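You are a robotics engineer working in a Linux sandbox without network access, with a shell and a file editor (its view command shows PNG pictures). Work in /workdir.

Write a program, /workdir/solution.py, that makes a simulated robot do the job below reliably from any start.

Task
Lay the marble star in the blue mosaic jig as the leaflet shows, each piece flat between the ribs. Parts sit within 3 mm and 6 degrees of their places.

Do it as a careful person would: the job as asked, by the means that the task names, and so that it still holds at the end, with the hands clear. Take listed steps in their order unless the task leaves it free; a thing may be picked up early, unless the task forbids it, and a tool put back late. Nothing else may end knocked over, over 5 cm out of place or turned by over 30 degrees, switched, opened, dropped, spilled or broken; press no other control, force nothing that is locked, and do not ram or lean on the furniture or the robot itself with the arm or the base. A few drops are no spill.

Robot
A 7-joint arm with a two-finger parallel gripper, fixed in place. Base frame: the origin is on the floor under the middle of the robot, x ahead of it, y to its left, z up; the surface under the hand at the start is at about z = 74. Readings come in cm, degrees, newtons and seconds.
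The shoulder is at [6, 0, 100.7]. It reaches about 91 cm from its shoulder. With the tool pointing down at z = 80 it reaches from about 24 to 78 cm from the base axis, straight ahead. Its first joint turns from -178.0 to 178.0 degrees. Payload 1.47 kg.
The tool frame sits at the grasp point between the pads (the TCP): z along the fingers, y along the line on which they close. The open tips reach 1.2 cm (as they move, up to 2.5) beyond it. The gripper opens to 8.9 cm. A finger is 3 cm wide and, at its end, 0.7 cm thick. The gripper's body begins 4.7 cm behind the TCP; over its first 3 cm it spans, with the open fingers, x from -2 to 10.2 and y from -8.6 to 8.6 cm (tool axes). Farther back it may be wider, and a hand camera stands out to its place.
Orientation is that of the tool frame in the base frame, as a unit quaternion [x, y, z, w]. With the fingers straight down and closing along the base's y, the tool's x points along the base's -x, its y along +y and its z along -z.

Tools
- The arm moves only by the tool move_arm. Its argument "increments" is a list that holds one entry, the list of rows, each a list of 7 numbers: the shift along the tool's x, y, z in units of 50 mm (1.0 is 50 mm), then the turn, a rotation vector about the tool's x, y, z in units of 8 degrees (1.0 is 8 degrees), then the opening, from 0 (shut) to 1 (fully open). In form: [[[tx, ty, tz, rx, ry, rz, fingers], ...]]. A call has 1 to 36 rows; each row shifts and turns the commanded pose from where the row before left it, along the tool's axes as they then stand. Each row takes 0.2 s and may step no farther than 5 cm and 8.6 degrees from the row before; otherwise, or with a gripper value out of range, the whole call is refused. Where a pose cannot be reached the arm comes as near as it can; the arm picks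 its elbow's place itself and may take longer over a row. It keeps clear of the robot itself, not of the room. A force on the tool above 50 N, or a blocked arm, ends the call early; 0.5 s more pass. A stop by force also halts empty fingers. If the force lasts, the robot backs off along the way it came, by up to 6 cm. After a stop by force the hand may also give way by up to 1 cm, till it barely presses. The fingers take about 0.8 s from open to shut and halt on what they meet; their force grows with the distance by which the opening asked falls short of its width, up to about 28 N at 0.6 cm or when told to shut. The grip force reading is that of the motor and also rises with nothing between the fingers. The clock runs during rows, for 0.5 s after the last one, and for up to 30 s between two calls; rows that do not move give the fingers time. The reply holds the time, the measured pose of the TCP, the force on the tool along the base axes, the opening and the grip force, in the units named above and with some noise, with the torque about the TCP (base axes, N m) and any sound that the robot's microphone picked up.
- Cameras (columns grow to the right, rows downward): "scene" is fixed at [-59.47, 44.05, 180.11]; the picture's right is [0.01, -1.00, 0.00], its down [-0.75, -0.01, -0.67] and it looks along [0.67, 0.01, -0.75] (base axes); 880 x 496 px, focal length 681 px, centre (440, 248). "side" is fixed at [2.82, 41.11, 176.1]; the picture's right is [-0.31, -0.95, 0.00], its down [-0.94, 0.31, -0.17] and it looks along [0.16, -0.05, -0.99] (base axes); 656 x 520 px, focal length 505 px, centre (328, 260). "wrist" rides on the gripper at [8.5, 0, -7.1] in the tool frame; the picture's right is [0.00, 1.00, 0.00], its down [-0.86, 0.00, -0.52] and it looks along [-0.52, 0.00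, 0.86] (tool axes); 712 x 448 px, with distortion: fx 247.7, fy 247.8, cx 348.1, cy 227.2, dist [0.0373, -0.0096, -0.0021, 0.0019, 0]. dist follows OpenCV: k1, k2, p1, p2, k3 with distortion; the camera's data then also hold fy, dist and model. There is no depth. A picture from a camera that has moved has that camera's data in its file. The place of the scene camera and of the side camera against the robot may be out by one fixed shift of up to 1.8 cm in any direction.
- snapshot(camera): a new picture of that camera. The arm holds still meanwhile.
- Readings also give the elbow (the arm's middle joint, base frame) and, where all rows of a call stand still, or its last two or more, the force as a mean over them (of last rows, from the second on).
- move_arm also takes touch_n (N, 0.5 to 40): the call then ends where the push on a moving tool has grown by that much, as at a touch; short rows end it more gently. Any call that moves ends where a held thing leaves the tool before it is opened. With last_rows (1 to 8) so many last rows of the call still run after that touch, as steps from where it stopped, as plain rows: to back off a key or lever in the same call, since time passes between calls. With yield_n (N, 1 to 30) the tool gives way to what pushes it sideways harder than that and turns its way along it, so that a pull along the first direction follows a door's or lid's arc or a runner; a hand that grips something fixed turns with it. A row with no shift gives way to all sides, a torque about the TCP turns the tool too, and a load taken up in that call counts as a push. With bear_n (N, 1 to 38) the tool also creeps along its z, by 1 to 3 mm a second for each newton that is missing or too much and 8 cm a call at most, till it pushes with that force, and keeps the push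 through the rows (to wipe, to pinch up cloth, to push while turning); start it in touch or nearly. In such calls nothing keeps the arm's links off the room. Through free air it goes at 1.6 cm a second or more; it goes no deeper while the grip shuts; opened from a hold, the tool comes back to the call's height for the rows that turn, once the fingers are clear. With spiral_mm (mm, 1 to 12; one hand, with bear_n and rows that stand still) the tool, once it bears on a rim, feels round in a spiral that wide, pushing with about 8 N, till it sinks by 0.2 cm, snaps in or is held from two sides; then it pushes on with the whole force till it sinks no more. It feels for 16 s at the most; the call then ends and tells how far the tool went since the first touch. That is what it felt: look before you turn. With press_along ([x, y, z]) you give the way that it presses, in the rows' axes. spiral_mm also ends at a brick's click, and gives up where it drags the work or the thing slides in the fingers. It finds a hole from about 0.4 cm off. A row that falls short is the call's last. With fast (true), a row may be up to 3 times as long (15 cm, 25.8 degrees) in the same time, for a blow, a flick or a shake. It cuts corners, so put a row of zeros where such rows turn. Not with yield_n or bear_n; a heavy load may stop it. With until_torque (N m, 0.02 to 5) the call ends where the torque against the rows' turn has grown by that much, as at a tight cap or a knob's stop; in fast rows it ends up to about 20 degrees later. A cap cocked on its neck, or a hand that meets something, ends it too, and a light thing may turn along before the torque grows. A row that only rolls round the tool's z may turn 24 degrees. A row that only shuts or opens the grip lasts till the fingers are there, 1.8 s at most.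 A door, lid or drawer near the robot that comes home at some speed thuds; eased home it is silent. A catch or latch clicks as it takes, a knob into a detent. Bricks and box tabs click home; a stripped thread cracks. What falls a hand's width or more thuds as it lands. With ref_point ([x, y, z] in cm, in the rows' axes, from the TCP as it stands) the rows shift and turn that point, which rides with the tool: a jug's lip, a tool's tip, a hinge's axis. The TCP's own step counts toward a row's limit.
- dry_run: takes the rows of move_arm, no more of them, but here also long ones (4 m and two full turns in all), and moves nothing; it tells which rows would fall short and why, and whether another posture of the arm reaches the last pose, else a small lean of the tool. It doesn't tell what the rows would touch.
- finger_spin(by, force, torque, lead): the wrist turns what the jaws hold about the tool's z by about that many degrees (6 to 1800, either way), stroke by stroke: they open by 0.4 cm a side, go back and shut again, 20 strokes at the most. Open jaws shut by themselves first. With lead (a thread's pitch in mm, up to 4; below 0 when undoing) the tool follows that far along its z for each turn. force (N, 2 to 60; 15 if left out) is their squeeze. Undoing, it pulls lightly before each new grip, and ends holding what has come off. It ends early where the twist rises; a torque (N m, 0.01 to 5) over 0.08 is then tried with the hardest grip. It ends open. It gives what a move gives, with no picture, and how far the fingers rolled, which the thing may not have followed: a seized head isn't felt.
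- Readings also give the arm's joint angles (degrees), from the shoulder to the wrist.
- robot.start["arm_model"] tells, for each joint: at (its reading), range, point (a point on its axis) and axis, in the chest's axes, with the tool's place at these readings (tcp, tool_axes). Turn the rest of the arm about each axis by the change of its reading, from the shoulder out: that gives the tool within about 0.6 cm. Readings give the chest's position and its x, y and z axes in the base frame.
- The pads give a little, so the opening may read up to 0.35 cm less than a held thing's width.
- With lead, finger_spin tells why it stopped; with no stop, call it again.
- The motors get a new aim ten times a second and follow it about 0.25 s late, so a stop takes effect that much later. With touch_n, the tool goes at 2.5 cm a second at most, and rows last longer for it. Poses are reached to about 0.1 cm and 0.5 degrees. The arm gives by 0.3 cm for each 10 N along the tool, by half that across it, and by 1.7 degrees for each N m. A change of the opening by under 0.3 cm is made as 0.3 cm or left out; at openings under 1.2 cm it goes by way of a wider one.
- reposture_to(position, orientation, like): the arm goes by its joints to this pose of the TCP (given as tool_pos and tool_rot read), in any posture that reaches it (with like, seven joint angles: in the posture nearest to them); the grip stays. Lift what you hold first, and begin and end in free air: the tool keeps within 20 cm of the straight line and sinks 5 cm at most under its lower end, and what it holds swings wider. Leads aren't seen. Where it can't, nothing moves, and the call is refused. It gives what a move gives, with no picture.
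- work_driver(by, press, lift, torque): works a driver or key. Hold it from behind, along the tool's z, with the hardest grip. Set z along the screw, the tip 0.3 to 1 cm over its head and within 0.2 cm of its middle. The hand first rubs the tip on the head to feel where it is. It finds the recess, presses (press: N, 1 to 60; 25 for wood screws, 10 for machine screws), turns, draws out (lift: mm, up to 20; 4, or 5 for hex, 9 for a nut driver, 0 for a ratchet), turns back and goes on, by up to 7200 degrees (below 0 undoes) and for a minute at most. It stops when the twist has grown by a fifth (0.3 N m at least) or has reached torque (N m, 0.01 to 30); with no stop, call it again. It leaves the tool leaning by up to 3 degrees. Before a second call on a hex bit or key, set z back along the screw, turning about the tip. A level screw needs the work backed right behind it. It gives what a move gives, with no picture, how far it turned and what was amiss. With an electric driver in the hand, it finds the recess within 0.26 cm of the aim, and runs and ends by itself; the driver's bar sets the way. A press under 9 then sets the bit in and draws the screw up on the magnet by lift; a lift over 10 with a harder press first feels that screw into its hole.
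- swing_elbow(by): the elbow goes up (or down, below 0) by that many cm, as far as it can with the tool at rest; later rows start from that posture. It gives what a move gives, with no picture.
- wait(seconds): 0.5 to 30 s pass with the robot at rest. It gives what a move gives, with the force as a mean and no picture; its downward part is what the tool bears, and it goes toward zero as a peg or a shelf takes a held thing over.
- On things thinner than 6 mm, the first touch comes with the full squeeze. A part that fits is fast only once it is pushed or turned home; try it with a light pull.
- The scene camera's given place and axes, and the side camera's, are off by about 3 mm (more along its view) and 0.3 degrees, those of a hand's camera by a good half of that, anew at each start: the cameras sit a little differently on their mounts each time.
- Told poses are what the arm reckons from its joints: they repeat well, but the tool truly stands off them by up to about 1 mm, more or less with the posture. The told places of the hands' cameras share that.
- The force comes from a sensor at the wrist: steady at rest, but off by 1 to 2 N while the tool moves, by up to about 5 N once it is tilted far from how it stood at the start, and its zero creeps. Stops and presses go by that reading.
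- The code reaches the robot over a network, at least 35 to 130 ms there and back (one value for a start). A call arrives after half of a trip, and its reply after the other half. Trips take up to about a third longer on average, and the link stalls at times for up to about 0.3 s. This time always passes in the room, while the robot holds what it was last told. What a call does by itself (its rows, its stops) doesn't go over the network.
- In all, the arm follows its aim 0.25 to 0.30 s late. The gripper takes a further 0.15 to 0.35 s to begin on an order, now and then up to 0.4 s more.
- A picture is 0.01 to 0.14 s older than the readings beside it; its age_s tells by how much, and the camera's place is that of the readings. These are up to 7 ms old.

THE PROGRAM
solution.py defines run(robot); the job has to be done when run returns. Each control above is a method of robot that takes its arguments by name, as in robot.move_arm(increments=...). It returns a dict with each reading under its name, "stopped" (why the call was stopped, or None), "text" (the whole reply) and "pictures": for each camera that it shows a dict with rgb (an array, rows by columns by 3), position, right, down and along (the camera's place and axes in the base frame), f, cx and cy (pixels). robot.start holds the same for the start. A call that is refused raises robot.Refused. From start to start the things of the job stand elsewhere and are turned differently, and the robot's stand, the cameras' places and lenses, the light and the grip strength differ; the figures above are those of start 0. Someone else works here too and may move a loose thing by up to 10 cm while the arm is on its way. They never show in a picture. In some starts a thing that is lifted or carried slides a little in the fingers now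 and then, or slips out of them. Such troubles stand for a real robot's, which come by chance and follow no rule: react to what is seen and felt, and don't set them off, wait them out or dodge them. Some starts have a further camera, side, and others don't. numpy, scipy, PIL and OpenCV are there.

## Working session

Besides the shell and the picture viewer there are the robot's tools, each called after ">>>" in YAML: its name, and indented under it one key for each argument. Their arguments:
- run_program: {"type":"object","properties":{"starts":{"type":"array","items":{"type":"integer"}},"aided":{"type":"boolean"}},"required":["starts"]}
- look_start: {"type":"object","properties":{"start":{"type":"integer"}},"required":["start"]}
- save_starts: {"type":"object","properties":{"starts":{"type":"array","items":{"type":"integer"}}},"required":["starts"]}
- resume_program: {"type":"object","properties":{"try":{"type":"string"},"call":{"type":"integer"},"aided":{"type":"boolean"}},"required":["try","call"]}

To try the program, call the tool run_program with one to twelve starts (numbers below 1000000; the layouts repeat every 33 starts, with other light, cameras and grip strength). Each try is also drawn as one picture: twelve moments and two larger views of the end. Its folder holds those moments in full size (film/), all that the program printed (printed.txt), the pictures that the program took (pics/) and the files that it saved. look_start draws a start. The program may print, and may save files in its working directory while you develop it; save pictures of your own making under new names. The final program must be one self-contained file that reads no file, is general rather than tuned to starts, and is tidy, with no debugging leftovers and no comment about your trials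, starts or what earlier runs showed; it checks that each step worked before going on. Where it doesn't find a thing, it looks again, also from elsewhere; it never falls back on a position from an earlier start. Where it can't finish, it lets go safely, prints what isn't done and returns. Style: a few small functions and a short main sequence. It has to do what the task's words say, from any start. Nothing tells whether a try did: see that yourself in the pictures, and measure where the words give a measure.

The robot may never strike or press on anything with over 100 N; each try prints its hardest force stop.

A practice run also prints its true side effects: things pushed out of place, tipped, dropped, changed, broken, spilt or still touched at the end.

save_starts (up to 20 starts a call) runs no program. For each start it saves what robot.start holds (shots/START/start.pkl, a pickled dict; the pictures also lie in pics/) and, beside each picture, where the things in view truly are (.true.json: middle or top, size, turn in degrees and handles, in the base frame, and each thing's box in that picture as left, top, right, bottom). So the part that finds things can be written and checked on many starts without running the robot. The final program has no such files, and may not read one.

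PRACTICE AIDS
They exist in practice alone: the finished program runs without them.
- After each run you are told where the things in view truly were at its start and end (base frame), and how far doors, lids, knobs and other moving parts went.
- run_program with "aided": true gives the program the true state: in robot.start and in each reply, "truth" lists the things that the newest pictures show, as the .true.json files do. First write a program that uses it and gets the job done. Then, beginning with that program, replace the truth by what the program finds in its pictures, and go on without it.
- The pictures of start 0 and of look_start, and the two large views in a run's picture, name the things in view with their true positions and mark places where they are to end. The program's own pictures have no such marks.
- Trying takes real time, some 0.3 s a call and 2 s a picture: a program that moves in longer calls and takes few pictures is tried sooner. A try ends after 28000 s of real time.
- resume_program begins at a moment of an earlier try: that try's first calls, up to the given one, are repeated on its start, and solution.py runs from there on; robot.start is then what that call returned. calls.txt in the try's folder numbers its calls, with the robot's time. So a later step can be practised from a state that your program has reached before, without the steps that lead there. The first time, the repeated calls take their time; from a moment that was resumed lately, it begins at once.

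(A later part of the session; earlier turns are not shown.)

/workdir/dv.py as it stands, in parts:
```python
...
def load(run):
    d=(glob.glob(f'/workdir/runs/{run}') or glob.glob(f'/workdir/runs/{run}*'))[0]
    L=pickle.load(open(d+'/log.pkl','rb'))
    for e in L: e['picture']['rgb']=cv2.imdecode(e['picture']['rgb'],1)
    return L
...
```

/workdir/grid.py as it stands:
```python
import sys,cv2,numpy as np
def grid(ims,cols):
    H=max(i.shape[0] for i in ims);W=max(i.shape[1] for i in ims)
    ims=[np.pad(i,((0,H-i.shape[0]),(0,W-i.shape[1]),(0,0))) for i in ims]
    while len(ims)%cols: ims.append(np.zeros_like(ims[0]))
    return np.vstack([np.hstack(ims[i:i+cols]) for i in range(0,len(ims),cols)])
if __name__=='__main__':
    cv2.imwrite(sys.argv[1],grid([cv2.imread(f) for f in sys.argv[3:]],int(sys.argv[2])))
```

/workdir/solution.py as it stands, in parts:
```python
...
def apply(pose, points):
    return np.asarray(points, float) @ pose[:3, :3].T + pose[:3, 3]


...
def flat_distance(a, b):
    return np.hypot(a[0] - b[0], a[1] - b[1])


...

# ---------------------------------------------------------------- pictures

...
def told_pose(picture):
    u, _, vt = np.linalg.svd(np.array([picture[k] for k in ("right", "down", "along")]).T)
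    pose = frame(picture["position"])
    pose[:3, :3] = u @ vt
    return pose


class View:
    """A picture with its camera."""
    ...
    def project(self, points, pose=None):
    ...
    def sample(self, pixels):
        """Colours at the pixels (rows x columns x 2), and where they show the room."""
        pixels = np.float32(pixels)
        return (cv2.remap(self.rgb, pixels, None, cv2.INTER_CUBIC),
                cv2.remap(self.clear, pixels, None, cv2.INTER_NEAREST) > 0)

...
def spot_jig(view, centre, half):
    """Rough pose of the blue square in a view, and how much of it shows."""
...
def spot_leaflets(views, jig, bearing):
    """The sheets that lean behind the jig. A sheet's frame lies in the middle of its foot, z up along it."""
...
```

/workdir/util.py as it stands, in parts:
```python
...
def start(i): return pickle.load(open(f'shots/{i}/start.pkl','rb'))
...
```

View /workdir/runs/012_start2/film.png

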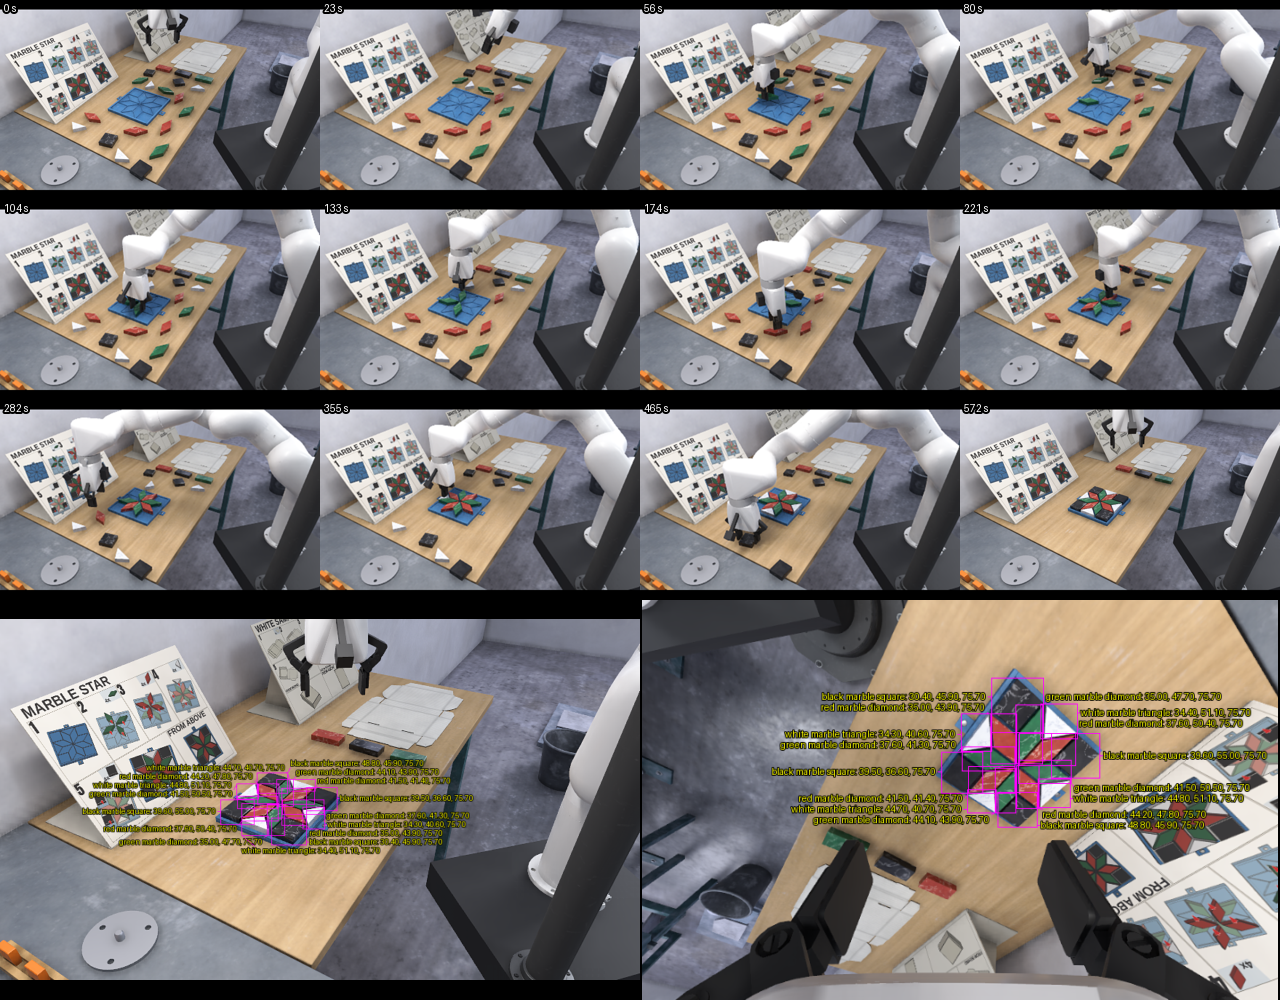

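```bash
cd /workdir && ls shots | wc -l && cat > t_leaf.py <<'E'
import pickle,glob,cv2,numpy as np
from solution import *
from grid import grid
ims=[]
for k in range(33):
    s=pickle.load(open(f'shots/{k}/start.pkl','rb'))
    vs=[View(p,told_pose(p)) for c,p in s['pictures'].items() if c=='scene']
    sc,jig=spot_jig(vs[0],np.array([31,0]),65)
    b=np.degrees(np.arctan2(jig[1,3],jig[0,3]-6))
    sh=spot_leaflets(vs,jig,b)
    if not sh: ims.append(np.zeros((150,210,3),np.uint8)); continue
    sh=min(sh,key=lambda p:flat_distance(p[:3,3],jig[:3,3]))
    ys=np.linspace(21,-21,210); zs=np.linspace(29.7,0,150)
    P=apply(sh,np.dstack([np.zeros((150,210)),*np.meshgrid(ys,zs)]))
    im=np.uint8(vs[0].sample(vs[0].project(P))[0].clip(0,255))[:,:,::-1].copy()
    cv2.putText(im,str(k),(180,14),0,0.45,(255,0,255),1); ims.append(im)
cv2.imwrite('v/a.png',grid(ims,7))
E
python t_leaf.py
```

```text
33
```

View /workdir/v/a.png

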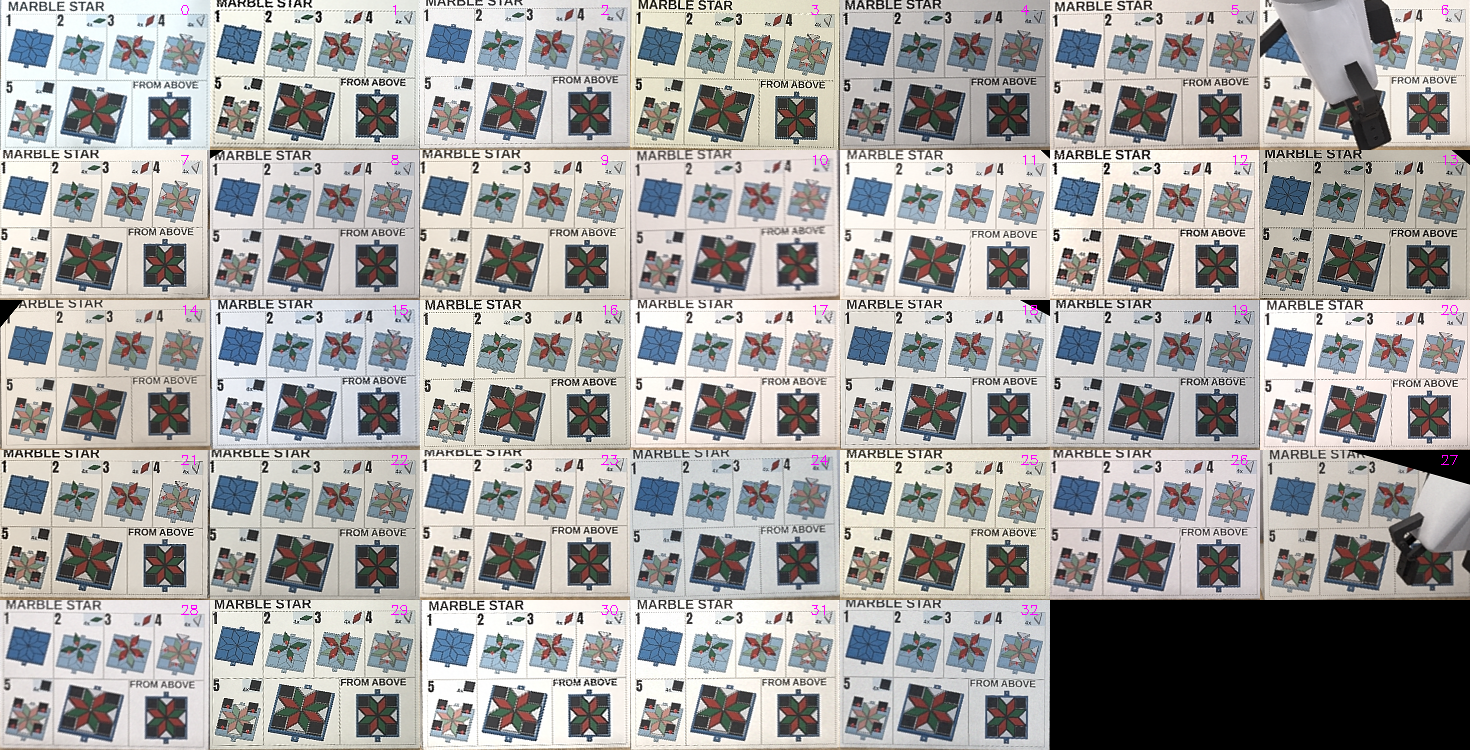

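>>> run_program:
  starts: [9,10,11,12,13,14,15,16,17,18]
  aided: true

```text
start 9: the program ran to its end; ended at 691 s after 368 calls; force stops 0; side effects: none; picture: runs/013_start9/film.png
truly, at the start (base frame, cm): green marble diamond middle [15.5, 36.1, 74.9], turned -47.0 degrees; red marble diamond middle [21.9, 42.4, 74.9], turned 60.0 degrees; green marble diamond middle [39.8, 23.2, 74.9], turned 176.0 degrees; red marble diamond middle [37.1, 57.4, 74.9], turned 51.0 degrees; green marble diamond middle [53.8, 32.2, 74.9], turned 43.0 degrees; red marble diamond middle [44.4, 10.2, 74.9], turned 96.0 degrees; green marble diamond middle [26.7, 21.7, 74.9], turned 107.0 degrees; red marble diamond middle [27.0, 34.8, 74.9], turned 138.0 degrees; white marble triangle middle [15.5, 46.5, 74.9], turned 112.0 degrees; white marble triangle middle [53.5, 22.0, 74.9], turned -138.0 degrees; white marble triangle middle [33.4, 65.6, 74.9], turned -125.0 degrees; white marble triangle middle [51.3, 43.7, 74.9], turned 91.0 degrees; black marble square middle [28.4, 60.8, 74.9], turned -135.0 degrees; black marble square middle [49.5, 17.0, 74.9], turned -45.0 degrees; black marble square middle [23.8, 54.5, 74.9], turned -10.0 degrees; black marble square middle [74.4, 34.0, 74.9], turned 34.0 degrees
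truly, at the end (base frame, cm): green marble diamond middle [34.9, 40.7, 75.7], turned -22.0 degrees; red marble diamond middle [44.2, 40.8, 75.7], turned 22.0 degrees; green marble diamond middle [44.2, 36.9, 75.7], turned 157.0 degrees; red marble diamond middle [34.9, 36.8, 75.7], turned 22.0 degrees; green marble diamond middle [41.5, 43.4, 75.7], turned 67.0 degrees; red marble diamond middle [37.7, 43.5, 75.7], turned 113.0 degrees; green marble diamond middle [37.6, 34.2, 75.7], turned 68.0 degrees; red marble diamond middle [41.4, 34.4, 75.7], turned 112.0 degrees; white marble triangle middle [34.4, 44.1, 75.7], turned 135.0 degrees; white marble triangle middle [34.4, 33.5, 75.7], turned -135.0 degrees; white marble triangle middle [44.8, 33.7, 75.7], turned -45.0 degrees; white marble triangle middle [44.7, 44.1, 75.7], turned 44.0 degrees; black marble square middle [30.2, 38.8, 75.7], turned -135.0 degrees; black marble square middle [39.5, 29.6, 75.7], turned -45.0 degrees; black marble square middle [39.5, 47.9, 75.7], turned -45.0 degrees; black marble square middle [48.7, 38.8, 75.7], turned 45.0 degrees

start 10: the program ran to its end; ended at 579 s after 329 calls; force stops 0; side effects: none; picture: runs/013_start10/film.png
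truly, at the start (base frame, cm): green marble diamond middle [36.2, 37.3, 74.9], turned 78.0 degrees; red marble diamond middle [55.6, 34.9, 74.9], turned -11.0 degrees; green marble diamond middle [49.4, 4.3, 74.9], turned 8.0 degrees; red marble diamond middle [67.8, 34.0, 74.9], turned -34.0 degrees; green marble diamond middle [66.0, 0.9, 74.9], turned 13.0 degrees; red marble diamond middle [35.7, 6.9, 74.9], turned 113.0 degrees; green marble diamond middle [37.1, 16.6, 74.9], turned 160.0 degrees; red marble diamond middle [34.5, 26.4, 74.9], turned 145.0 degrees; white marble triangle middle [44.6, 37.2, 74.9], turned -94.0 degrees; white marble triangle middle [36.3, -3.1, 74.9], turned 114.0 degrees; white marble triangle middle [66.3, 45.2, 74.9], turned 8.0 degrees; white marble triangle middle [68.4, 11.9, 74.9], turned 85.0 degrees; black marble square middle [36.4, 48.1, 74.9], turned 176.0 degrees; black marble square middle [51.4, -3.6, 74.9], turned -45.0 degrees; black marble square middle [54.9, 42.8, 74.9], turned 127.0 degrees; black marble square middle [68.9, -6.9, 74.9], turned 53.0 degrees
truly, at the end (base frame, cm): green marble diamond middle [53.5, 24.0, 75.7], turned 113.0 degrees; red marble diamond middle [50.8, 21.3, 75.7], turned -22.0 degrees; green marble diamond middle [50.8, 17.6, 75.7], turned 22.0 degrees; red marble diamond middle [60.1, 17.6, 75.7], turned -23.0 degrees; green marble diamond middle [60.0, 21.4, 75.7], turned 23.0 degrees; red marble diamond middle [57.4, 24.1, 75.7], turned 67.0 degrees; green marble diamond middle [57.3, 14.9, 75.7], turned 113.0 degrees; red marble diamond middle [53.5, 14.9, 75.7], turned 67.0 degrees; white marble triangle middle [55.5, 12.1, 75.7], turned -91.0 degrees; white marble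 triangle middle [48.0, 19.5, 75.7], turned -180.0 degrees; white marble triangle middle [62.8, 19.6, 75.7], turned -1.0 degrees; white marble triangle middle [55.5, 26.9, 75.7], turned 89.0 degrees; black marble square middle [48.9, 13.0, 75.7], turned 179.0 degrees; black marble square middle [48.9, 26.0, 75.7], turned 0.0 degrees; black marble square middle [61.9, 13.0, 75.7], turned 89.0 degrees; black marble square middle [61.9, 26.0, 75.7], turned 91.0 degrees

start 11: the program ran to its end; ended at 561 s after 303 calls; force stops 0; side effects: none; picture: runs/013_start11/film.png
truly, at the start (base frame, cm): green marble diamond middle [40.2, 29.2, 74.9], turned -5.0 degrees; red marble diamond middle [50.9, 29.5, 74.9], turned 3.0 degrees; green marble diamond middle [55.8, -1.9, 74.9], turned 54.0 degrees; red marble diamond middle [70.0, 26.2, 74.9], turned -77.0 degrees; green marble diamond middle [67.2, 0.4, 74.9], turned 125.0 degrees; red marble diamond middle [45.5, 0.8, 74.9], turned -5.0 degrees; green marble diamond middle [37.4, 9.3, 74.9], turned -60.0 degrees; red marble diamond middle [38.5, 21.2, 74.9], turned -28.0 degrees; white marble triangle middle [45.8, 39.3, 74.9], turned -105.0 degrees; white marble triangle middle [35.5, -7.1, 74.9], turned 88.0 degrees; white marble triangle middle [75.6, 40.0, 74.9], turned -139.0 degrees; white marble triangle middle [53.5, -11.9, 74.9], turned -15.0 degrees; black marble square middle [37.1, 42.5, 74.9], turned 5.0 degrees; black marble square middle [45.7, -10.3, 74.9], turned -96.0 degrees; black marble square middle [60.0, 33.8, 74.9], turned 102.0 degrees; black marble square middle [67.8, -10.0, 74.9], turned -157.0 degrees
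truly, at the end (base frame, cm): green marble diamond middle [60.1, 16.4, 75.7], turned 23.0 degrees; red marble diamond middle [60.1, 12.6, 75.7], turned -22.0 degrees; green marble diamond middle [53.5, 19.1, 75.7], turned 113.0 degrees; red marble diamond middle [57.3, 19.1, 75.7], turned -112.0 degrees; green marble diamond middle [57.3, 9.9, 75.7], turned 112.0 degrees; red marble diamond middle [50.8, 16.5, 75.7], turned -22.0 degrees; green marble diamond middle [50.8, 12.6, 75.7], turned -158.0 degrees; red marble diamond middle [53.6, 9.9, 75.7], turned -112.0 degrees; white marble triangle middle [48.0, 14.4, 75.7], turned -180.0 degrees; white marble triangle middle [55.4, 21.9, 75.7], turned 90.0 degrees; white marble triangle middle [55.5, 7.1, 75.7], turned -90.0 degrees; white marble triangle middle [62.8, 14.6, 75.7], turned 0.0 degrees; black marble square middle [48.9, 21.0, 75.7], turned 0.0 degrees; black marble square middle [61.8, 8.0, 75.7], turned -90.0 degrees; black marble square middle [62.0, 21.0, 75.7], turned 90.0 degrees; black marble square middle [48.9, 7.9, 75.7], turned -179.0 degrees

start 12: the program ran to its end; ended at 559 s after 305 calls; force stops 0; side effects: none; picture: runs/013_start12/film.png
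truly, at the start (base frame, cm): green marble diamond middle [62.7, 42.5, 74.9], turned 161.0 degrees; red marble diamond middle [40.9, 35.4, 74.9], turned -8.0 degrees; green marble diamond middle [44.0, 5.3, 74.9], turned -71.0 degrees; red marble diamond middle [59.7, 31.8, 74.9], turned -48.0 degrees; green marble diamond middle [55.6, 4.2, 74.9], turned 1.0 degrees; red marble diamond middle [33.4, 0.8, 74.9], turned -111.0 degrees; green marble diamond middle [31.7, 14.3, 74.9], turned -55.0 degrees; red marble diamond middle [31.5, 26.9, 74.9], turned -39.0 degrees; white marble triangle middle [31.1, 36.4, 74.9], turned 82.0 degrees; white marble triangle middle [40.1, -8.1, 74.9], turned -77.0 degrees; white marble triangle middle [64.3, 18.2, 74.9], turned -94.0 degrees; white marble triangle middle [49.7, -4.9, 74.9], turned 36.0 degrees; black marble square middle [32.4, 43.9, 74.9], turned -115.0 degrees; black marble square middle [58.7, -6.8, 74.9], turned -6.0 degrees; black marble square middle [44.9, 43.4, 74.9], turned 150.0 degrees; black marble square middle [66.6, -6.4, 74.9], turned 179.0 degrees
truly, at the end (base frame, cm): green marble diamond middle [55.0, 21.4, 75.7], turned -158.0 degrees; red marble diamond middle [55.0, 17.6, 75.7], turned -23.0 degrees; green marble diamond middle [52.3, 14.9, 75.7], turned -67.0 degrees; red marble diamond middle [45.8, 21.4, 75.7], turned -23.0 degrees; green marble diamond middle [45.8, 17.6, 75.7], turned 22.0 degrees; red marble diamond middle [52.3, 24.2, 75.7], turned -113.0 degrees; green marble diamond middle [48.5, 24.1, 75.7], turned -67.0 degrees; red marble diamond middle [48.5, 14.9, 75.7], turned -112.0 degrees; white marble triangle middle [57.8, 19.5, 75.7], turned -1.0 degrees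; white marble triangle middle [43.0, 19.5, 75.7], turned 180.0 degrees; white marble triangle middle [50.3, 12.1, 75.7], turned -89.0 degrees; white marble triangle middle [50.4, 26.9, 75.7], turned 90.0 degrees; black marble square middle [56.9, 26.0, 75.7], turned 179.0 degrees; black marble square middle [43.8, 12.9, 75.7], turned 0.0 degrees; black marble square middle [56.9, 13.0, 75.7], turned 90.0 degrees; black marble square middle [43.9, 26.1, 75.7], turned -180.0 degrees

start 13: the program ran to its end; ended at 620 s after 337 calls; force stops 0; side effects: none; picture: runs/013_start13/film.png
truly, at the start (base frame, cm): green marble diamond middle [34.9, 19.2, 74.9], turned -16.0 degrees; red marble diamond middle [46.7, 22.4, 74.9], turned 8.0 degrees; green marble diamond middle [45.6, -10.8, 74.9], turned 177.0 degrees; red marble diamond middle [65.7, 17.3, 74.9], turned 68.0 degrees; green marble diamond middle [58.0, -11.2, 74.9], turned 122.0 degrees; red marble diamond middle [65.5, 3.2, 74.9], turned -76.0 degrees; green marble diamond middle [42.3, -20.3, 74.9], turned 84.0 degrees; red marble diamond middle [30.2, 1.2, 74.9], turned -113.0 degrees; white marble triangle middle [41.9, 29.2, 74.9], turned -77.0 degrees; white marble triangle middle [31.3, -20.3, 74.9], turned 116.0 degrees; white marble triangle middle [65.6, 28.0, 74.9], turned -119.0 degrees; white marble triangle middle [57.4, -22.2, 74.9], turned 147.0 degrees; black marble square middle [30.8, 29.0, 74.9], turned -11.0 degrees; black marble square middle [36.3, -8.9, 74.9], turned -99.0 degrees; black marble square middle [57.4, 24.6, 74.9], turned -91.0 degrees; black marble square middle [67.9, -18.4, 74.9], turned -90.0 degrees
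truly, at the end (base frame, cm): green marble diamond middle [48.5, 9.1, 75.7], turned -68.0 degrees; red marble diamond middle [54.9, 2.6, 75.7], turned -23.0 degrees; green marble diamond middle [55.0, 6.4, 75.7], turned -158.0 degrees; red marble diamond middle [52.3, 9.2, 75.7], turned 68.0 degrees; green marble diamond middle [52.3, -0.2, 75.7], turned 113.0 degrees; red marble diamond middle [48.5, -0.1, 75.7], turned -112.0 degrees; green marble diamond middle [45.7, 2.6, 75.7], turned -158.0 degrees; red marble diamond middle [45.7, 6.5, 75.7], turned 158.0 degrees; white marble triangle middle [50.4, -2.9, 75.7], turned -91.0 degrees; white marble triangle middle [57.8, 4.5, 75.7], turned 0.0 degrees; white marble triangle middle [50.4, 11.9, 75.7], turned 90.0 degrees; white marble triangle middle [43.0, 4.5, 75.7], turned -180.0 degrees; black marble square middle [56.8, 10.9, 75.7], turned -90.0 degrees; black marble square middle [43.9, -2.1, 75.7], turned -89.0 degrees; black marble square middle [43.9, 11.1, 75.7], turned -89.0 degrees; black marble square middle [56.9, -1.9, 75.7], turned -90.0 degrees

start 14: the program ran to its end; ended at 583 s after 321 calls; force stops 0; side effects: none; picture: runs/013_start14/film.png
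truly, at the start (base frame, cm): green marble diamond middle [38.7, 35.4, 74.9], turned -9.0 degrees; red marble diamond middle [65.2, 46.4, 74.9], turned -179.0 degrees; green marble diamond middle [48.1, 5.8, 74.9], turned -35.0 degrees; red marble diamond middle [69.3, 15.7, 74.9], turned 87.0 degrees; green marble diamond middle [59.5, 3.4, 74.9], turned 2.0 degrees; red marble diamond middle [56.8, 35.2, 74.9], turned 165.0 degrees; green marble diamond middle [37.4, 14.3, 74.9], turned -60.0 degrees; red marble diamond middle [41.9, 26.6, 74.9], turned -68.0 degrees; white marble triangle middle [47.0, 39.0, 74.9], turned 4.0 degrees; white marble triangle middle [36.2, 2.3, 74.9], turned -83.0 degrees; white marble triangle middle [67.5, 36.1, 74.9], turned -178.0 degrees; white marble triangle middle [60.3, -3.2, 74.9], turned -64.0 degrees; black marble square middle [35.6, 43.0, 74.9], turned 87.0 degrees; black marble square middle [42.7, -5.0, 74.9], turned -101.0 degrees; black marble square middle [55.1, 43.8, 74.9], turned -159.0 degrees; black marble square middle [73.8, -6.1, 74.9], turned 165.0 degrees
truly, at the end (base frame, cm): green marble diamond middle [50.8, 17.6, 75.7], turned 22.0 degrees; red marble diamond middle [60.0, 17.5, 75.7], turned 158.0 degrees; green marble diamond middle [57.3, 14.9, 75.7], turned -68.0 degrees; red marble diamond middle [53.5, 14.9, 75.7], turned 67.0 degrees; green marble diamond middle [60.1, 21.4, 75.7], turned 22.0 degrees; red marble diamond middle [50.8, 21.3, 75.7], turned 158.0 degrees; green marble diamond middle [53.5, 24.1, 75.7], turned -68.0 degrees; red marble diamond middle [57.3, 24.1, 75.7], turned -112.0 degrees; white marble triangle middle [62.8, 19.5, 75.7], turned 0.0 degrees; white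 marble triangle middle [55.5, 26.8, 75.7], turned 90.0 degrees; white marble triangle middle [48.0, 19.6, 75.7], turned -180.0 degrees; white marble triangle middle [55.3, 12.1, 75.7], turned -90.0 degrees; black marble square middle [48.9, 26.0, 75.7], turned 91.0 degrees; black marble square middle [62.0, 12.9, 75.7], turned -90.0 degrees; black marble square middle [49.0, 13.0, 75.7], turned -180.0 degrees; black marble square middle [62.0, 26.0, 75.7], turned 180.0 degrees

start 15: the program ran to its end; ended at 543 s after 308 calls; force stops 0; side effects: none; picture: runs/013_start15/film.png
truly, at the start (base frame, cm): green marble diamond middle [40.5, 28.8, 74.9], turned -1.0 degrees; red marble diamond middle [55.0, 30.1, 74.9], turned -166.0 degrees; green marble diamond middle [53.7, 1.4, 74.9], turned 8.0 degrees; red marble diamond middle [67.2, 25.9, 74.9], turned -77.0 degrees; green marble diamond middle [70.8, 10.8, 74.9], turned -80.0 degrees; red marble diamond middle [39.0, -2.3, 74.9], turned -16.0 degrees; green marble diamond middle [32.8, 7.6, 74.9], turned 55.0 degrees; red marble diamond middle [35.7, 20.4, 74.9], turned -119.0 degrees; white marble triangle middle [45.2, 37.3, 74.9], turned 180.0 degrees; white marble triangle middle [35.6, -13.0, 74.9], turned -89.0 degrees; white marble triangle middle [68.9, 35.8, 74.9], turned -11.0 degrees; white marble triangle middle [73.4, -14.2, 74.9], turned -168.0 degrees; black marble square middle [34.9, 40.3, 74.9], turned 101.0 degrees; black marble square middle [54.1, -6.7, 74.9], turned -114.0 degrees; black marble square middle [61.8, 39.4, 74.9], turned 97.0 degrees; black marble square middle [41.7, 9.8, 74.9], turned 31.0 degrees
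truly, at the end (base frame, cm): green marble diamond middle [57.3, 9.9, 75.7], turned -68.0 degrees; red marble diamond middle [60.1, 12.6, 75.7], turned 157.0 degrees; green marble diamond middle [60.0, 16.4, 75.7], turned 23.0 degrees; red marble diamond middle [53.5, 9.9, 75.7], turned -112.0 degrees; green marble diamond middle [53.5, 19.2, 75.7], turned -67.0 degrees; red marble diamond middle [50.9, 16.4, 75.7], turned -23.0 degrees; green marble diamond middle [50.8, 12.6, 75.7], turned 22.0 degrees; red marble diamond middle [57.3, 19.0, 75.7], turned -112.0 degrees; white marble triangle middle [48.1, 14.5, 75.7], turned -179.0 degrees; white marble triangle middle [55.4, 7.1, 75.7], turned -90.0 degrees; white marble triangle middle [62.8, 14.5, 75.7], turned 0.0 degrees; white marble triangle middle [55.4, 21.9, 75.7], turned 90.0 degrees; black marble square middle [48.8, 8.0, 75.7], turned 90.0 degrees; black marble square middle [61.9, 21.0, 75.7], turned -90.0 degrees; black marble square middle [49.0, 21.1, 75.7], turned 90.0 degrees; black marble square middle [62.0, 8.1, 75.7], turned 0.0 degrees

start 16: the program ran to its end; ended at 597 s after 320 calls; force stops 0; side effects: none; picture: runs/013_start16/film.png
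truly, at the start (base frame, cm): green marble diamond middle [38.9, 34.5, 74.9], turned -6.0 degrees; red marble diamond middle [50.0, 34.4, 74.9], turned 2.0 degrees; green marble diamond middle [52.5, 3.3, 74.9], turned 0.0 degrees; red marble diamond middle [63.0, 32.8, 74.9], turned 49.0 degrees; green marble diamond middle [69.4, 8.0, 74.9], turned 171.0 degrees; red marble diamond middle [35.2, -1.1, 74.9], turned 161.0 degrees; green marble diamond middle [37.5, 11.6, 74.9], turned -60.0 degrees; red marble diamond middle [40.7, 26.0, 74.9], turned -143.0 degrees; white marble triangle middle [35.4, 49.2, 74.9], turned -107.0 degrees; white marble triangle middle [30.3, 23.1, 74.9], turned -28.0 degrees; white marble triangle middle [65.7, 46.8, 74.9], turned 161.0 degrees; white marble triangle middle [55.3, -4.6, 74.9], turned 27.0 degrees; black marble square middle [38.2, 41.4, 74.9], turned -102.0 degrees; black marble square middle [47.6, -5.4, 74.9], turned -76.0 degrees; black marble square middle [56.1, 42.6, 74.9], turned 141.0 degrees; black marble square middle [67.9, -0.3, 74.9], turned -164.0 degrees
truly, at the end (base frame, cm): green marble diamond middle [53.6, 24.0, 75.7], turned -68.0 degrees; red marble diamond middle [60.0, 17.6, 75.7], turned -22.0 degrees; green marble diamond middle [60.0, 21.4, 75.7], turned 22.0 degrees; red marble diamond middle [57.3, 24.0, 75.7], turned 68.0 degrees; green marble diamond middle [50.9, 17.6, 75.7], turned -158.0 degrees; red marble diamond middle [53.4, 14.8, 75.7], turned -112.0 degrees; green marble diamond middle [57.3, 14.9, 75.7], turned -67.0 degrees; red marble diamond middle [50.9, 21.4, 75.7], turned 158.0 degrees; white marble triangle middle [62.8, 19.5, 75.7], turned 0.0 degrees;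 white marble triangle middle [55.3, 12.1, 75.7], turned -90.0 degrees; white marble triangle middle [48.0, 19.4, 75.7], turned 180.0 degrees; white marble triangle middle [55.4, 26.9, 75.7], turned 91.0 degrees; black marble square middle [62.0, 26.0, 75.7], turned -90.0 degrees; black marble square middle [48.9, 26.1, 75.7], turned 0.0 degrees; black marble square middle [61.8, 13.0, 75.7], turned 90.0 degrees; black marble square middle [48.8, 13.0, 75.7], turned -180.0 degrees

start 17: the program ran to its end; ended at 636 s after 351 calls; force stops 0; side effects: none; picture: runs/013_start17/film.png
truly, at the start (base frame, cm): green marble diamond middle [39.0, 29.7, 74.9], turned 0.0 degrees; red marble diamond middle [51.4, 31.1, 74.9], turned 2.0 degrees; green marble diamond middle [57.7, -0.2, 74.9], turned 95.0 degrees; red marble diamond middle [64.8, 31.5, 74.9], turned -2.0 degrees; green marble diamond middle [66.1, -3.2, 74.9], turned -103.0 degrees; red marble diamond middle [37.0, -1.1, 74.9], turned 163.0 degrees; green marble diamond middle [35.2, 10.2, 74.9], turned 123.0 degrees; red marble diamond middle [37.3, 22.3, 74.9], turned -32.0 degrees; white marble triangle middle [46.4, 38.9, 74.9], turned -107.0 degrees; white marble triangle middle [37.6, -12.8, 74.9], turned -108.0 degrees; white marble triangle middle [65.5, 41.3, 74.9], turned 8.0 degrees; white marble triangle middle [56.5, -11.5, 74.9], turned -7.0 degrees; black marble square middle [35.1, 37.4, 74.9], turned -108.0 degrees; black marble square middle [47.1, -5.2, 74.9], turned -113.0 degrees; black marble square middle [56.2, 37.6, 74.9], turned 91.0 degrees; black marble square middle [74.3, -11.4, 74.9], turned 85.0 degrees
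truly, at the end (base frame, cm): green marble diamond middle [50.9, 12.7, 75.7], turned 22.0 degrees; red marble diamond middle [60.0, 12.5, 75.7], turned -22.0 degrees; green marble diamond middle [57.3, 9.9, 75.7], turned 113.0 degrees; red marble diamond middle [50.7, 16.5, 75.7], turned -22.0 degrees; green marble diamond middle [60.0, 16.4, 75.7], turned 23.0 degrees; red marble diamond middle [57.3, 19.1, 75.7], turned -112.0 degrees; green marble diamond middle [53.6, 19.1, 75.7], turned 112.0 degrees; red marble diamond middle [53.5, 9.9, 75.7], turned -112.0 degrees; white marble triangle middle [48.0, 14.5, 75.7], turned 180.0 degrees; white marble triangle middle [55.4, 21.8, 75.7], turned 91.0 degrees; white marble triangle middle [55.4, 7.1, 75.7], turned -90.0 degrees; white marble triangle middle [62.8, 14.5, 75.7], turned 0.0 degrees; black marble square middle [61.9, 8.0, 75.7], turned -179.0 degrees; black marble square middle [61.9, 21.0, 75.7], turned -91.0 degrees; black marble square middle [48.9, 21.0, 75.7], turned 90.0 degrees; black marble square middle [48.8, 8.0, 75.7], turned 89.0 degrees

start 18: the program ran to its end; ended at 630 s after 335 calls; force stops 0; side effects: none; picture: runs/013_start18/film.png
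truly, at the start (base frame, cm): green marble diamond middle [18.1, 39.8, 74.9], turned -132.0 degrees; red marble diamond middle [46.6, 55.3, 74.9], turned -21.0 degrees; green marble diamond middle [56.6, 33.2, 74.9], turned 56.0 degrees; red marble diamond middle [37.6, 60.6, 74.9], turned 53.0 degrees; green marble diamond middle [63.5, 40.9, 74.9], turned -55.0 degrees; red marble diamond middle [41.4, 19.6, 74.9], turned 39.0 degrees; green marble diamond middle [33.8, 25.2, 74.9], turned 42.0 degrees; red marble diamond middle [25.1, 34.5, 74.9], turned -59.0 degrees; white marble triangle middle [23.5, 50.0, 74.9], turned 94.0 degrees; white marble triangle middle [48.0, 14.5, 74.9], turned -158.0 degrees; white marble triangle middle [24.0, 62.6, 74.9], turned 34.0 degrees; white marble triangle middle [63.7, 26.5, 74.9], turned -111.0 degrees; black marble square middle [11.1, 43.5, 74.9], turned 29.0 degrees; black marble square middle [52.6, 21.4, 74.9], turned -37.0 degrees; black marble square middle [35.7, 70.9, 74.9], turned -162.0 degrees; black marble square middle [70.4, 31.2, 74.9], turned 146.0 degrees
truly, at the end (base frame, cm): green marble diamond middle [47.6, 40.4, 75.7], turned 157.0 degrees; red marble diamond middle [44.9, 37.7, 75.7], turned -67.0 degrees; green marble diamond middle [41.1, 37.7, 75.7], turned 67.0 degrees; red marble diamond middle [47.8, 44.3, 75.7], turned 22.0 degrees; green marble diamond middle [38.5, 44.2, 75.7], turned -23.0 degrees; red marble diamond middle [38.5, 40.5, 75.7], turned 22.0 degrees; green marble diamond middle [45.0, 46.9, 75.7], turned 67.0 degrees; red marble diamond middle [41.2, 46.9, 75.7], turned -68.0 degrees; white marble triangle middle [48.3, 47.5, 75.7], turned 44.0 degrees; white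 marble triangle middle [37.8, 47.5, 75.7], turned 136.0 degrees; white marble triangle middle [48.3, 37.2, 75.7], turned -44.0 degrees; white marble triangle middle [37.8, 37.1, 75.7], turned -135.0 degrees; black marble square middle [43.0, 51.6, 75.7], turned -46.0 degrees; black marble square middle [43.0, 33.1, 75.7], turned -46.0 degrees; black marble square middle [33.9, 42.3, 75.7], turned -135.0 degrees; black marble square middle [52.3, 42.4, 75.7], turned 135.0 degrees
```

```bash
cd /workdir && N=26 python rep.py 013 | grep -v -e ' plan None' -e 'real s' -e ' survey'
```

```text
== 013_start9
  [28] plan (-22.5, ([-1.39, 0.57]), 1.1, 4.85, False)
  [31] putback [39. 18.77 74. ]
  [36] stray [38.98 18.83]
  [104] plan (-157.5, ([ 0., -0.]), 0.42, 5.86, False)
  [107] grip 3.39 27.9 [0.2, -0.4, 2.9] depth 0.38
  [107] putback [24. 31.27 74. ]
  [112] stray [24. 31.29]
  [151] stray [37.12 57.37]
  [177] sight [-0.01 0.13 0.38] tilt 0.1 [0.92 nan 0.61 0.87]
  [191] plan (112.5, ([ 0.82, -1.28]), 1.1, 4.43, False)
  [194] putback [57.5 33.27 74. ]
  [199] stray [57.45 32.75]
  [209] stray [57.53 32.62]
  [220] sight [ 0.01 -0.04 0.26] tilt 0.1 [0.99 nan 0.95]
  [260] rake [34.37 68.35 77.45 0. 20. ] [ 0.65 -4.96 0. 0. 0. ] 1.7727203387090618 1.7727203387090618
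  [267] examine white [34.01 60.65 75.8 ] (([33.49, 61.86, 75.8 ]), -139.6, 0, 0.75)
  [267] plan (135.0, ([0.83, 0.83]), 1.1, 4.52, False)
  [270] putback [22.5 45.27 74. ]
  [275] stray [22.93 45.74]
  [328] rake [78.35 35.97 77.49 0. 25. ] [-8.95 -4.45 0. 0. 0. ] 3.2661151843853036 3.2661151843853036
  [334] examine black [65.47 29.57 75.8 ] (([66.33, 30.13, 75.8 ]), 26.1, 0, 0.87)
  M 34 bring/put_back/sink 74.7 [40.33, 18.04, 77.16] w3.39 g28.0 F[0.0, 0.2, 0.4]  stopped in row 25: the force on the tool changed by as much as was asked; the commanded po
  M 110 bring/put_back/sink 206.8 [23.96, 31.34, 77.87] w3.39 g27.4 F[0.0, -0.2, 0.6]  stopped in row 20: the force on the tool changed by as much as was asked; the commanded
  M 151 bring/carry 277.2 [37.11, 57.39, 80.87] w2.37 g0.2 F[0.2, 0.0, 0.0]  stopped in row 4: the held thing left the tool; the commanded pose is now the measured one 
  M 197 bring/put_back/sink 372.8 [58.88, 33.29, 77.27] w3.12 g28.0 F[0.2, -0.1, 0.1]  stopped in row 25: the force on the tool changed by as much as was asked; the commanded
  M 209 bring/carry 394.0 [57.44, 32.68, 81.03] w2.55 g0.0 F[0.7, -0.2, 0.1]  stopped in row 4: the held thing left the tool; the commanded pose is now the measured one 
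  M 273 bring/put_back/sink 519.6 [22.86, 44.5, 77.06] w4.71 g27.6 F[0.3, 0.0, 0.0]  stopped in row 24: the force on the tool changed by as much as was asked; the commanded p
== 013_start10
  [60] stray [66.1 0.95]
  [71] sight [-0. 0. 0.25] tilt 0.3 [0.89 0.99 0.87 0.97]
  [98] plan (-180.0, ([2., 0.]), 1.1, 4.26, False)
  [101] putback [36.88 17.5 74. ]
  [106] stray [36.92 17.56]
  [205] rake [70.06 47.76 77.53 0. 25. ] [-5.88 -7.45 0. 0. 0. ] 12.365441198009648 11.560982607523902
  [213] examine white [60.32 37.76 75.8 ] (([60.68, 42.3 , 75.8 ]), 11.2, 0, 0.79)
  [215] plan (112.5, ([ 0.82, -1.28]), 1.1, 4.18, False)
  [218] putback [61.88 36.5 74. ]
  [223] stray [61.38 36.43]
  [293] examine black [68.89 -6.92 75.8 ] (([62.42, -5.86, 75.8 ]), 49.3, 0, 0.86)
  M 60 bring/carry 105.3 [65.95, 0.97, 80.79] w2.61 g0.0 F[0.2, -0.3, 0.2]  stopped in row 4: the held thing left the tool; the commanded pose is now the measured one 
  M 104 bring/put_back/sink 186.3 [34.99, 18.14, 77.24] w3.24 g25.7 F[0.2, 0.1, 1.1]  stopped in row 26: the force on the tool changed by as much as was asked; the commanded 
  M 221 bring/put_back/sink 394.9 [62.28, 35.3, 77.26] w3.04 g25.9 F[0.2, -0.5, 0.8]  stopped in row 26: the force on the tool changed by as much as was asked; the commanded 
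== 013_start11
  [147] feel red 0.28
  [208] rake [77.88 41.22 77.5 0. 35. ] [-7.09 -7.05 0. 0. 0. ] 4.526604842729286 4.161972018236563
  [214] examine white [68.5 32.97 75.8 ] (([69.84, 33.65, 75.8 ]), -152.0, 0, 0.9)
  [214] rake [71.93 34.75 77.45 0. 20. ] [-3.91 -3.62 0. 0. 0. ] 3.9548424852142072 3.9548424852142072
  [220] examine white [65.93 30.03 75.8 ] (([66.59, 30.39, 75.8 ]), -158.2, 0, 0.88)
== 013_start12
  [57] grip 2.62 0.1 [0.1, -0.2, -0.2] depth 1.09
  [57] take failed 1.09
  [63] examine green [31.64 14.3 75.8 ] (([31.94, 20.54, 75.8 ]), 124.4, 0, 0.97)
  [99] plan (-22.5, ([ 1.39, -0.57]), 1.1, 4.43, False)
  [102] putback [58.83 35.94 74. ]
  [107] stray [58.9 35.92]
  [220] feel white -0.07
  [254] feel black -0.07
  M 105 bring/put_back/sink 200.7 [58.42, 37.36, 77.14] w3.39 g28.2 F[0.6, 0.3, -0.1]  stopped in row 26: the force on the tool changed by as much as was asked; the commanded
== 013_start13
  [40] examine green [ 58.09 -11.26 75.8 ] (([ 52.93, -14.58, 75.8 ]), 122.9, 0, 0.99)
  [47] stray [ 52.89 -14.6 ]
  [88] sight [-0.02 0.03 0.25] tilt 0.2 [ nan 0.91 0.97 1. ]
  [104] check [-0.52 -0.06 1.58] -0.0 [0.99 0.99 0.75 nan]
  [106] stray [61.53 2.6 ]
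  [110] examine red [61.53 2.6 76.4 ] (([63.82, 2.73, 76.54]), 97.5, 9, 0.54)
  [110] plan (-22.5, ([ 0.92, -0.38]), 0.93, 5.07, False)
  [113] putback [ 49.88 -14.03 74. ]
  [118] stray [ 49.89 -14.05]
  [197] lower [-0.1 0.03 -0.01] None
  [224] stray [65.55 27.91]
  [228] examine white [65.55 27.91 76.4 ] (([64.38, 26.77, 75.8 ]), -127.2, 0, 0.85)
  [283] stray [47.32 14.58]
  [287] examine black [47.32 14.58 76.4 ] (([43.74, 10.98, 76.75]), 1.6, 5, 0.7)
  [291] examine black [43.74 10.98 76.75] (([43.83, 11.09, 76.61]), 0.8, 6, 0.77)
  [317] sight [-0.03 -0. 0.54] tilt 0.3 [ nan 0.68 nan 0.99]
  [327] inspect green 1.0
  [329] inspect red 1.0
  [331] inspect white 1.0
  [333] inspect white 1.0
  M 47 bring/carry 87.0 [52.89, -14.64, 80.8] w2.55 g0.0 F[0.1, 0.0, -0.2]  stopped in row 4: the held thing left the tool; the commanded pose is now the measured one 
  M 106 bring/carry/travel 188.8 [56.7, 1.23, 80.93] w2.55 g0.1 F[-0.4, 0.0, 0.1]  stopped in row 5: the held thing left the tool; the commanded pose is now the measured one 
  M 116 bring/put_back/sink 212.1 [50.4, -13.25, 77.81] w3.45 g22.9 F[-0.3, 0.4, 0.1]  stopped in row 18: the force on the tool changed by as much as was asked; the commanded
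  M 224 bring/carry/travel 404.0 [63.08, 25.28, 80.91] w2.45 g0.1 F[-0.6, -0.1, 0.0]  stopped in row 5: the held thing left the tool; the commanded pose is now the measured o
  M 283 bring/carry/travel 512.5 [43.84, 11.05, 81.0] w4.15 g0.0 F[-0.1, 0.4, 0.2]  stopped in row 9: the held thing left the tool; the commanded pose is now the measured one
== 013_start14
  [37] feel green -0.07
  [53] feel green -0.08
  [68] feel green -0.07
  [83] feel green -0.07
  [102] feel red -0.08
  [117] feel red -0.1
  [132] feel red -0.09
  [134] rake [69.24 49.45 77.48 0. 25. ] [-5.34 -7.1 0. 0. 0. ] 6.7860533398414695 6.7860533398414695
  [142] examine red [59.86 39.2 75.8 ] (([60.96, 42.12, 75.8 ]), 144.8, 0, 0.84)
  [157] feel red -0.08
  [163] rake [70.05 37.88 77.44 0. 20. ] [-4.3 -2.55 0. 0. 0. ] 4.598918376233927 4.598918376233927
  [169] examine white [63.15 33.5 75.8 ] (([64.31, 34.33, 75.8 ]), -174.1, 0, 0.9)
  [182] feel white -0.07
  [197] feel white -0.11
  [201] examine white [62.7 19.44 76.6 ] (([62.71, 19.1 , 76.42]), 1.0, 12, 0.73)
  [203] feel white -0.1
  [235] feel white -0.11
  [239] examine white [55.37 26.81 76.6 ] (([55.38, 26.81, 76.78]), 90.1, 2, 0.92)
  [241] feel white -0.07
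  [245] inspect green 1.0
  [247] feel green -0.08
  [247] inspect green 1.0
  [249] feel green -0.08
  [249] inspect green 1.0
  ...
== 013_start15
  [26] plan (22.5, ([-0.46, -0.19]), 1.1, 4.22, False)
  [29] putback [62.92 -1.94 74. ]
  [34] stray [62.94 -1.95]
  [185] rake [73.54 38.13 77.49 0. 20. ] [-5.73 -3.24 0. 0. 0. ] 1.897028972655613 1.897028972655613
  [193] examine white [63.18 32.69 75.8 ] (([65.15, 34.23, 75.8 ]), 23.4, 0, 0.89)
  M 32 bring/put_back/sink 64.8 [62.59, -2.08, 77.17] w3.4 g28.3 F[-0.4, 0.3, -0.1]  stopped in row 25: the force on the tool changed by as much as was asked; the commanded p
== 013_start16
  [173] plan (90.0, ([ 0., -0.]), 0.85, 4.16, True)
  [188] rake [68.27 49.28 77.5 0. 20. ] [-3.41 -8.58 0. 0. 0. ] 8.666896946029095 7.95887120384862
  [196] examine white [62.33 38.1 75.8 ] (([62.68, 44.84, 75.8 ]), 143.8, 0, 0.92)
  [198] rake [65.94 48.03 77.5 0. 20. ] [-2.15 -5.52 0. 0. 0. ] 9.61990592855969 9.44561509138049
  [206] examine white [60.65 39.3 75.8 ] (([60.86, 43.68, 75.8 ]), 138.1, 0, 0.85)
  [208] plan (-67.5, ([ 1. , -1.75]), 1.1, 4.22, False)
  [211] putback [49.4 35.98 74. ]
  [216] stray [49.82 35.62]
  [256] examine black [56.21 42.68 75.8 ] (([54.66, 41.76, 75.8 ]), 35.8, 0, 0.81)
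  M 214 bring/put_back/sink 402.0 [50.22, 37.65, 77.31] w2.69 g27.0 F[-0.4, 0.1, 0.2]  stopped in row 26: the force on the tool changed by as much as was asked; the commanded
== 013_start17
  [26] examine green [57.74 -0.19 75.8 ] (([58. , -0.85, 75.8 ]), 94.9, 0, 0.64)
  [30] check [-0.11 -0.03 1.45] 0.01 [0.32 0.97 0.63 nan]
  [32] stray [54.56 14.4 ]
  [36] examine green [54.56 14.4 76.4 ] (([54.17, 13.88, 77. ]), 112.1, 3, 0.87)
  [36] plan (0.0, ([1., 0.]), 1.1, 4.23, False)
  [39] putback [57.4 -2.98 74. ]
  [44] stray [57.42 -2.97]
  [134] sight [ 0.03 -0.04 0.01] tilt 0.2 [ nan 0.89 0.21 1. ]
  [206] rake [69.45 43.79 77.46 0. 20. ] [-2.84 -5.99 0. 0. 0. ] 5.154305328205055 5.154305328205055
  [214] examine white [62.61 35.36 75.8 ] (([63.22, 40.22, 75.8 ]), 3.7, 0, 0.85)
  [237] stray [49.68 10.95]
  [241] examine white [49.68 10.95 76.4 ] (([51.43, 14.02, 78.53]), 46.1, 2, 0.85)
  [245] examine white [51.43 14.02 78.53] (([51.4 , 14.04, 78.4 ]), 46.6, 3, 0.89)
  [245] plan (67.5, ([0.82, 1.28]), 1.1, 4.43, False)
  [248] putback [38.9 8.52 74. ]
  [253] stray [38.51 8.13]
  [274] inspect green 1.0
  [276] inspect green 1.0
  [278] inspect red 1.0
  [280] inspect red 1.0
  [282] inspect white 1.0
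  M 32 bring/carry/travel 62.9 [53.52, 19.18, 80.82] w2.44 g0.0 F[-0.2, -0.4, 0.1]  stopped in row 9: the held thing left the tool; the commanded pose is now the measured one
  M 42 bring/put_back/sink 86.6 [57.44, -1.92, 77.21] w3.68 g28.0 F[0.0, 0.0, -0.3]  stopped in row 26: the force on the tool changed by as much as was asked; the commanded p
  M 237 bring/carry/travel 427.1 [52.06, 15.34, 80.99] w2.24 g0.1 F[-0.4, -0.3, 0.5]  stopped in row 25: the held thing left the tool; the commanded pose is now the measured 
  M 251 bring/put_back/sink 460.4 [38.34, 9.69, 77.07] w3.04 g27.9 F[-0.5, 0.0, 0.3]  stopped in row 25: the force on the tool changed by as much as was asked; the commanded 
== 013_start18
  [88] plan (-157.5, ([-1.85, -0.77]), 1.1, 5.59, False)
  [91] putback [61.08 36.84 74. ]
  [96] stray [61.14 36.87]
  [171] sight [-0.02 0. 0.23] tilt 0.3 [1. nan 0.92]
  [184] stray [63.71 26.45]
  [243] stray [49.1 25.71]
  [247] examine black [49.1 25.71 76.4 ] (([49.75, 24.95, 75.8 ]), 50.4, 0, 0.86)
  [262] rake [37.45 75.14 77.54 0. 30. ] [-3.86 -9.22 0. 0. 0. ] 7.48933062345852 7.48933062345852
  [268] examine black [31.82 61.68 75.8 ] (([32.26, 63.06, 75.8 ]), 18.5, 0, 0.97)
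  [283] rake [75.11 33.42 77.48 0. 20. ] [-4.84 -2.34 0. 0. 0. ] 1.047762091747598 1.047762091747598
  [289] examine black [65.66 28.85 75.8 ] (([67.06, 29.88, 75.8 ]), 58.1, 0, 0.96)
  [310] stray [32.08 48.89]
  [314] examine black [32.08 48.89 76.4 ] (([27.78, 47.69, 75.8 ]), 77.9, 0, 0.73)
  M 94 bring/put_back/sink 180.5 [63.04, 36.26, 77.17] w3.4 g28.0 F[0.0, 0.1, 0.5]  stopped in row 27: the force on the tool changed by as much as was asked; the commanded po
  M 184 bring/carry 344.6 [63.61, 26.42, 80.88] w2.48 g0.3 F[0.0, 0.4, -0.4]  stopped in row 4: the held thing left the tool; the commanded pose is now the measured one 
  M 243 bring/carry/travel 457.3 [45.92, 29.58, 80.76] w3.96 g0.1 F[-0.6, 0.7, 0.2]  stopped in row 6: the held thing left the tool; the commanded pose is now the measured on
  M 310 bring/carry/travel 586.3 [36.94, 50.12, 80.75] w4.2 g0.1 F[-0.5, 0.3, -0.1]  stopped in row 10: the held thing left the tool; the commanded pose is now the measured o
```

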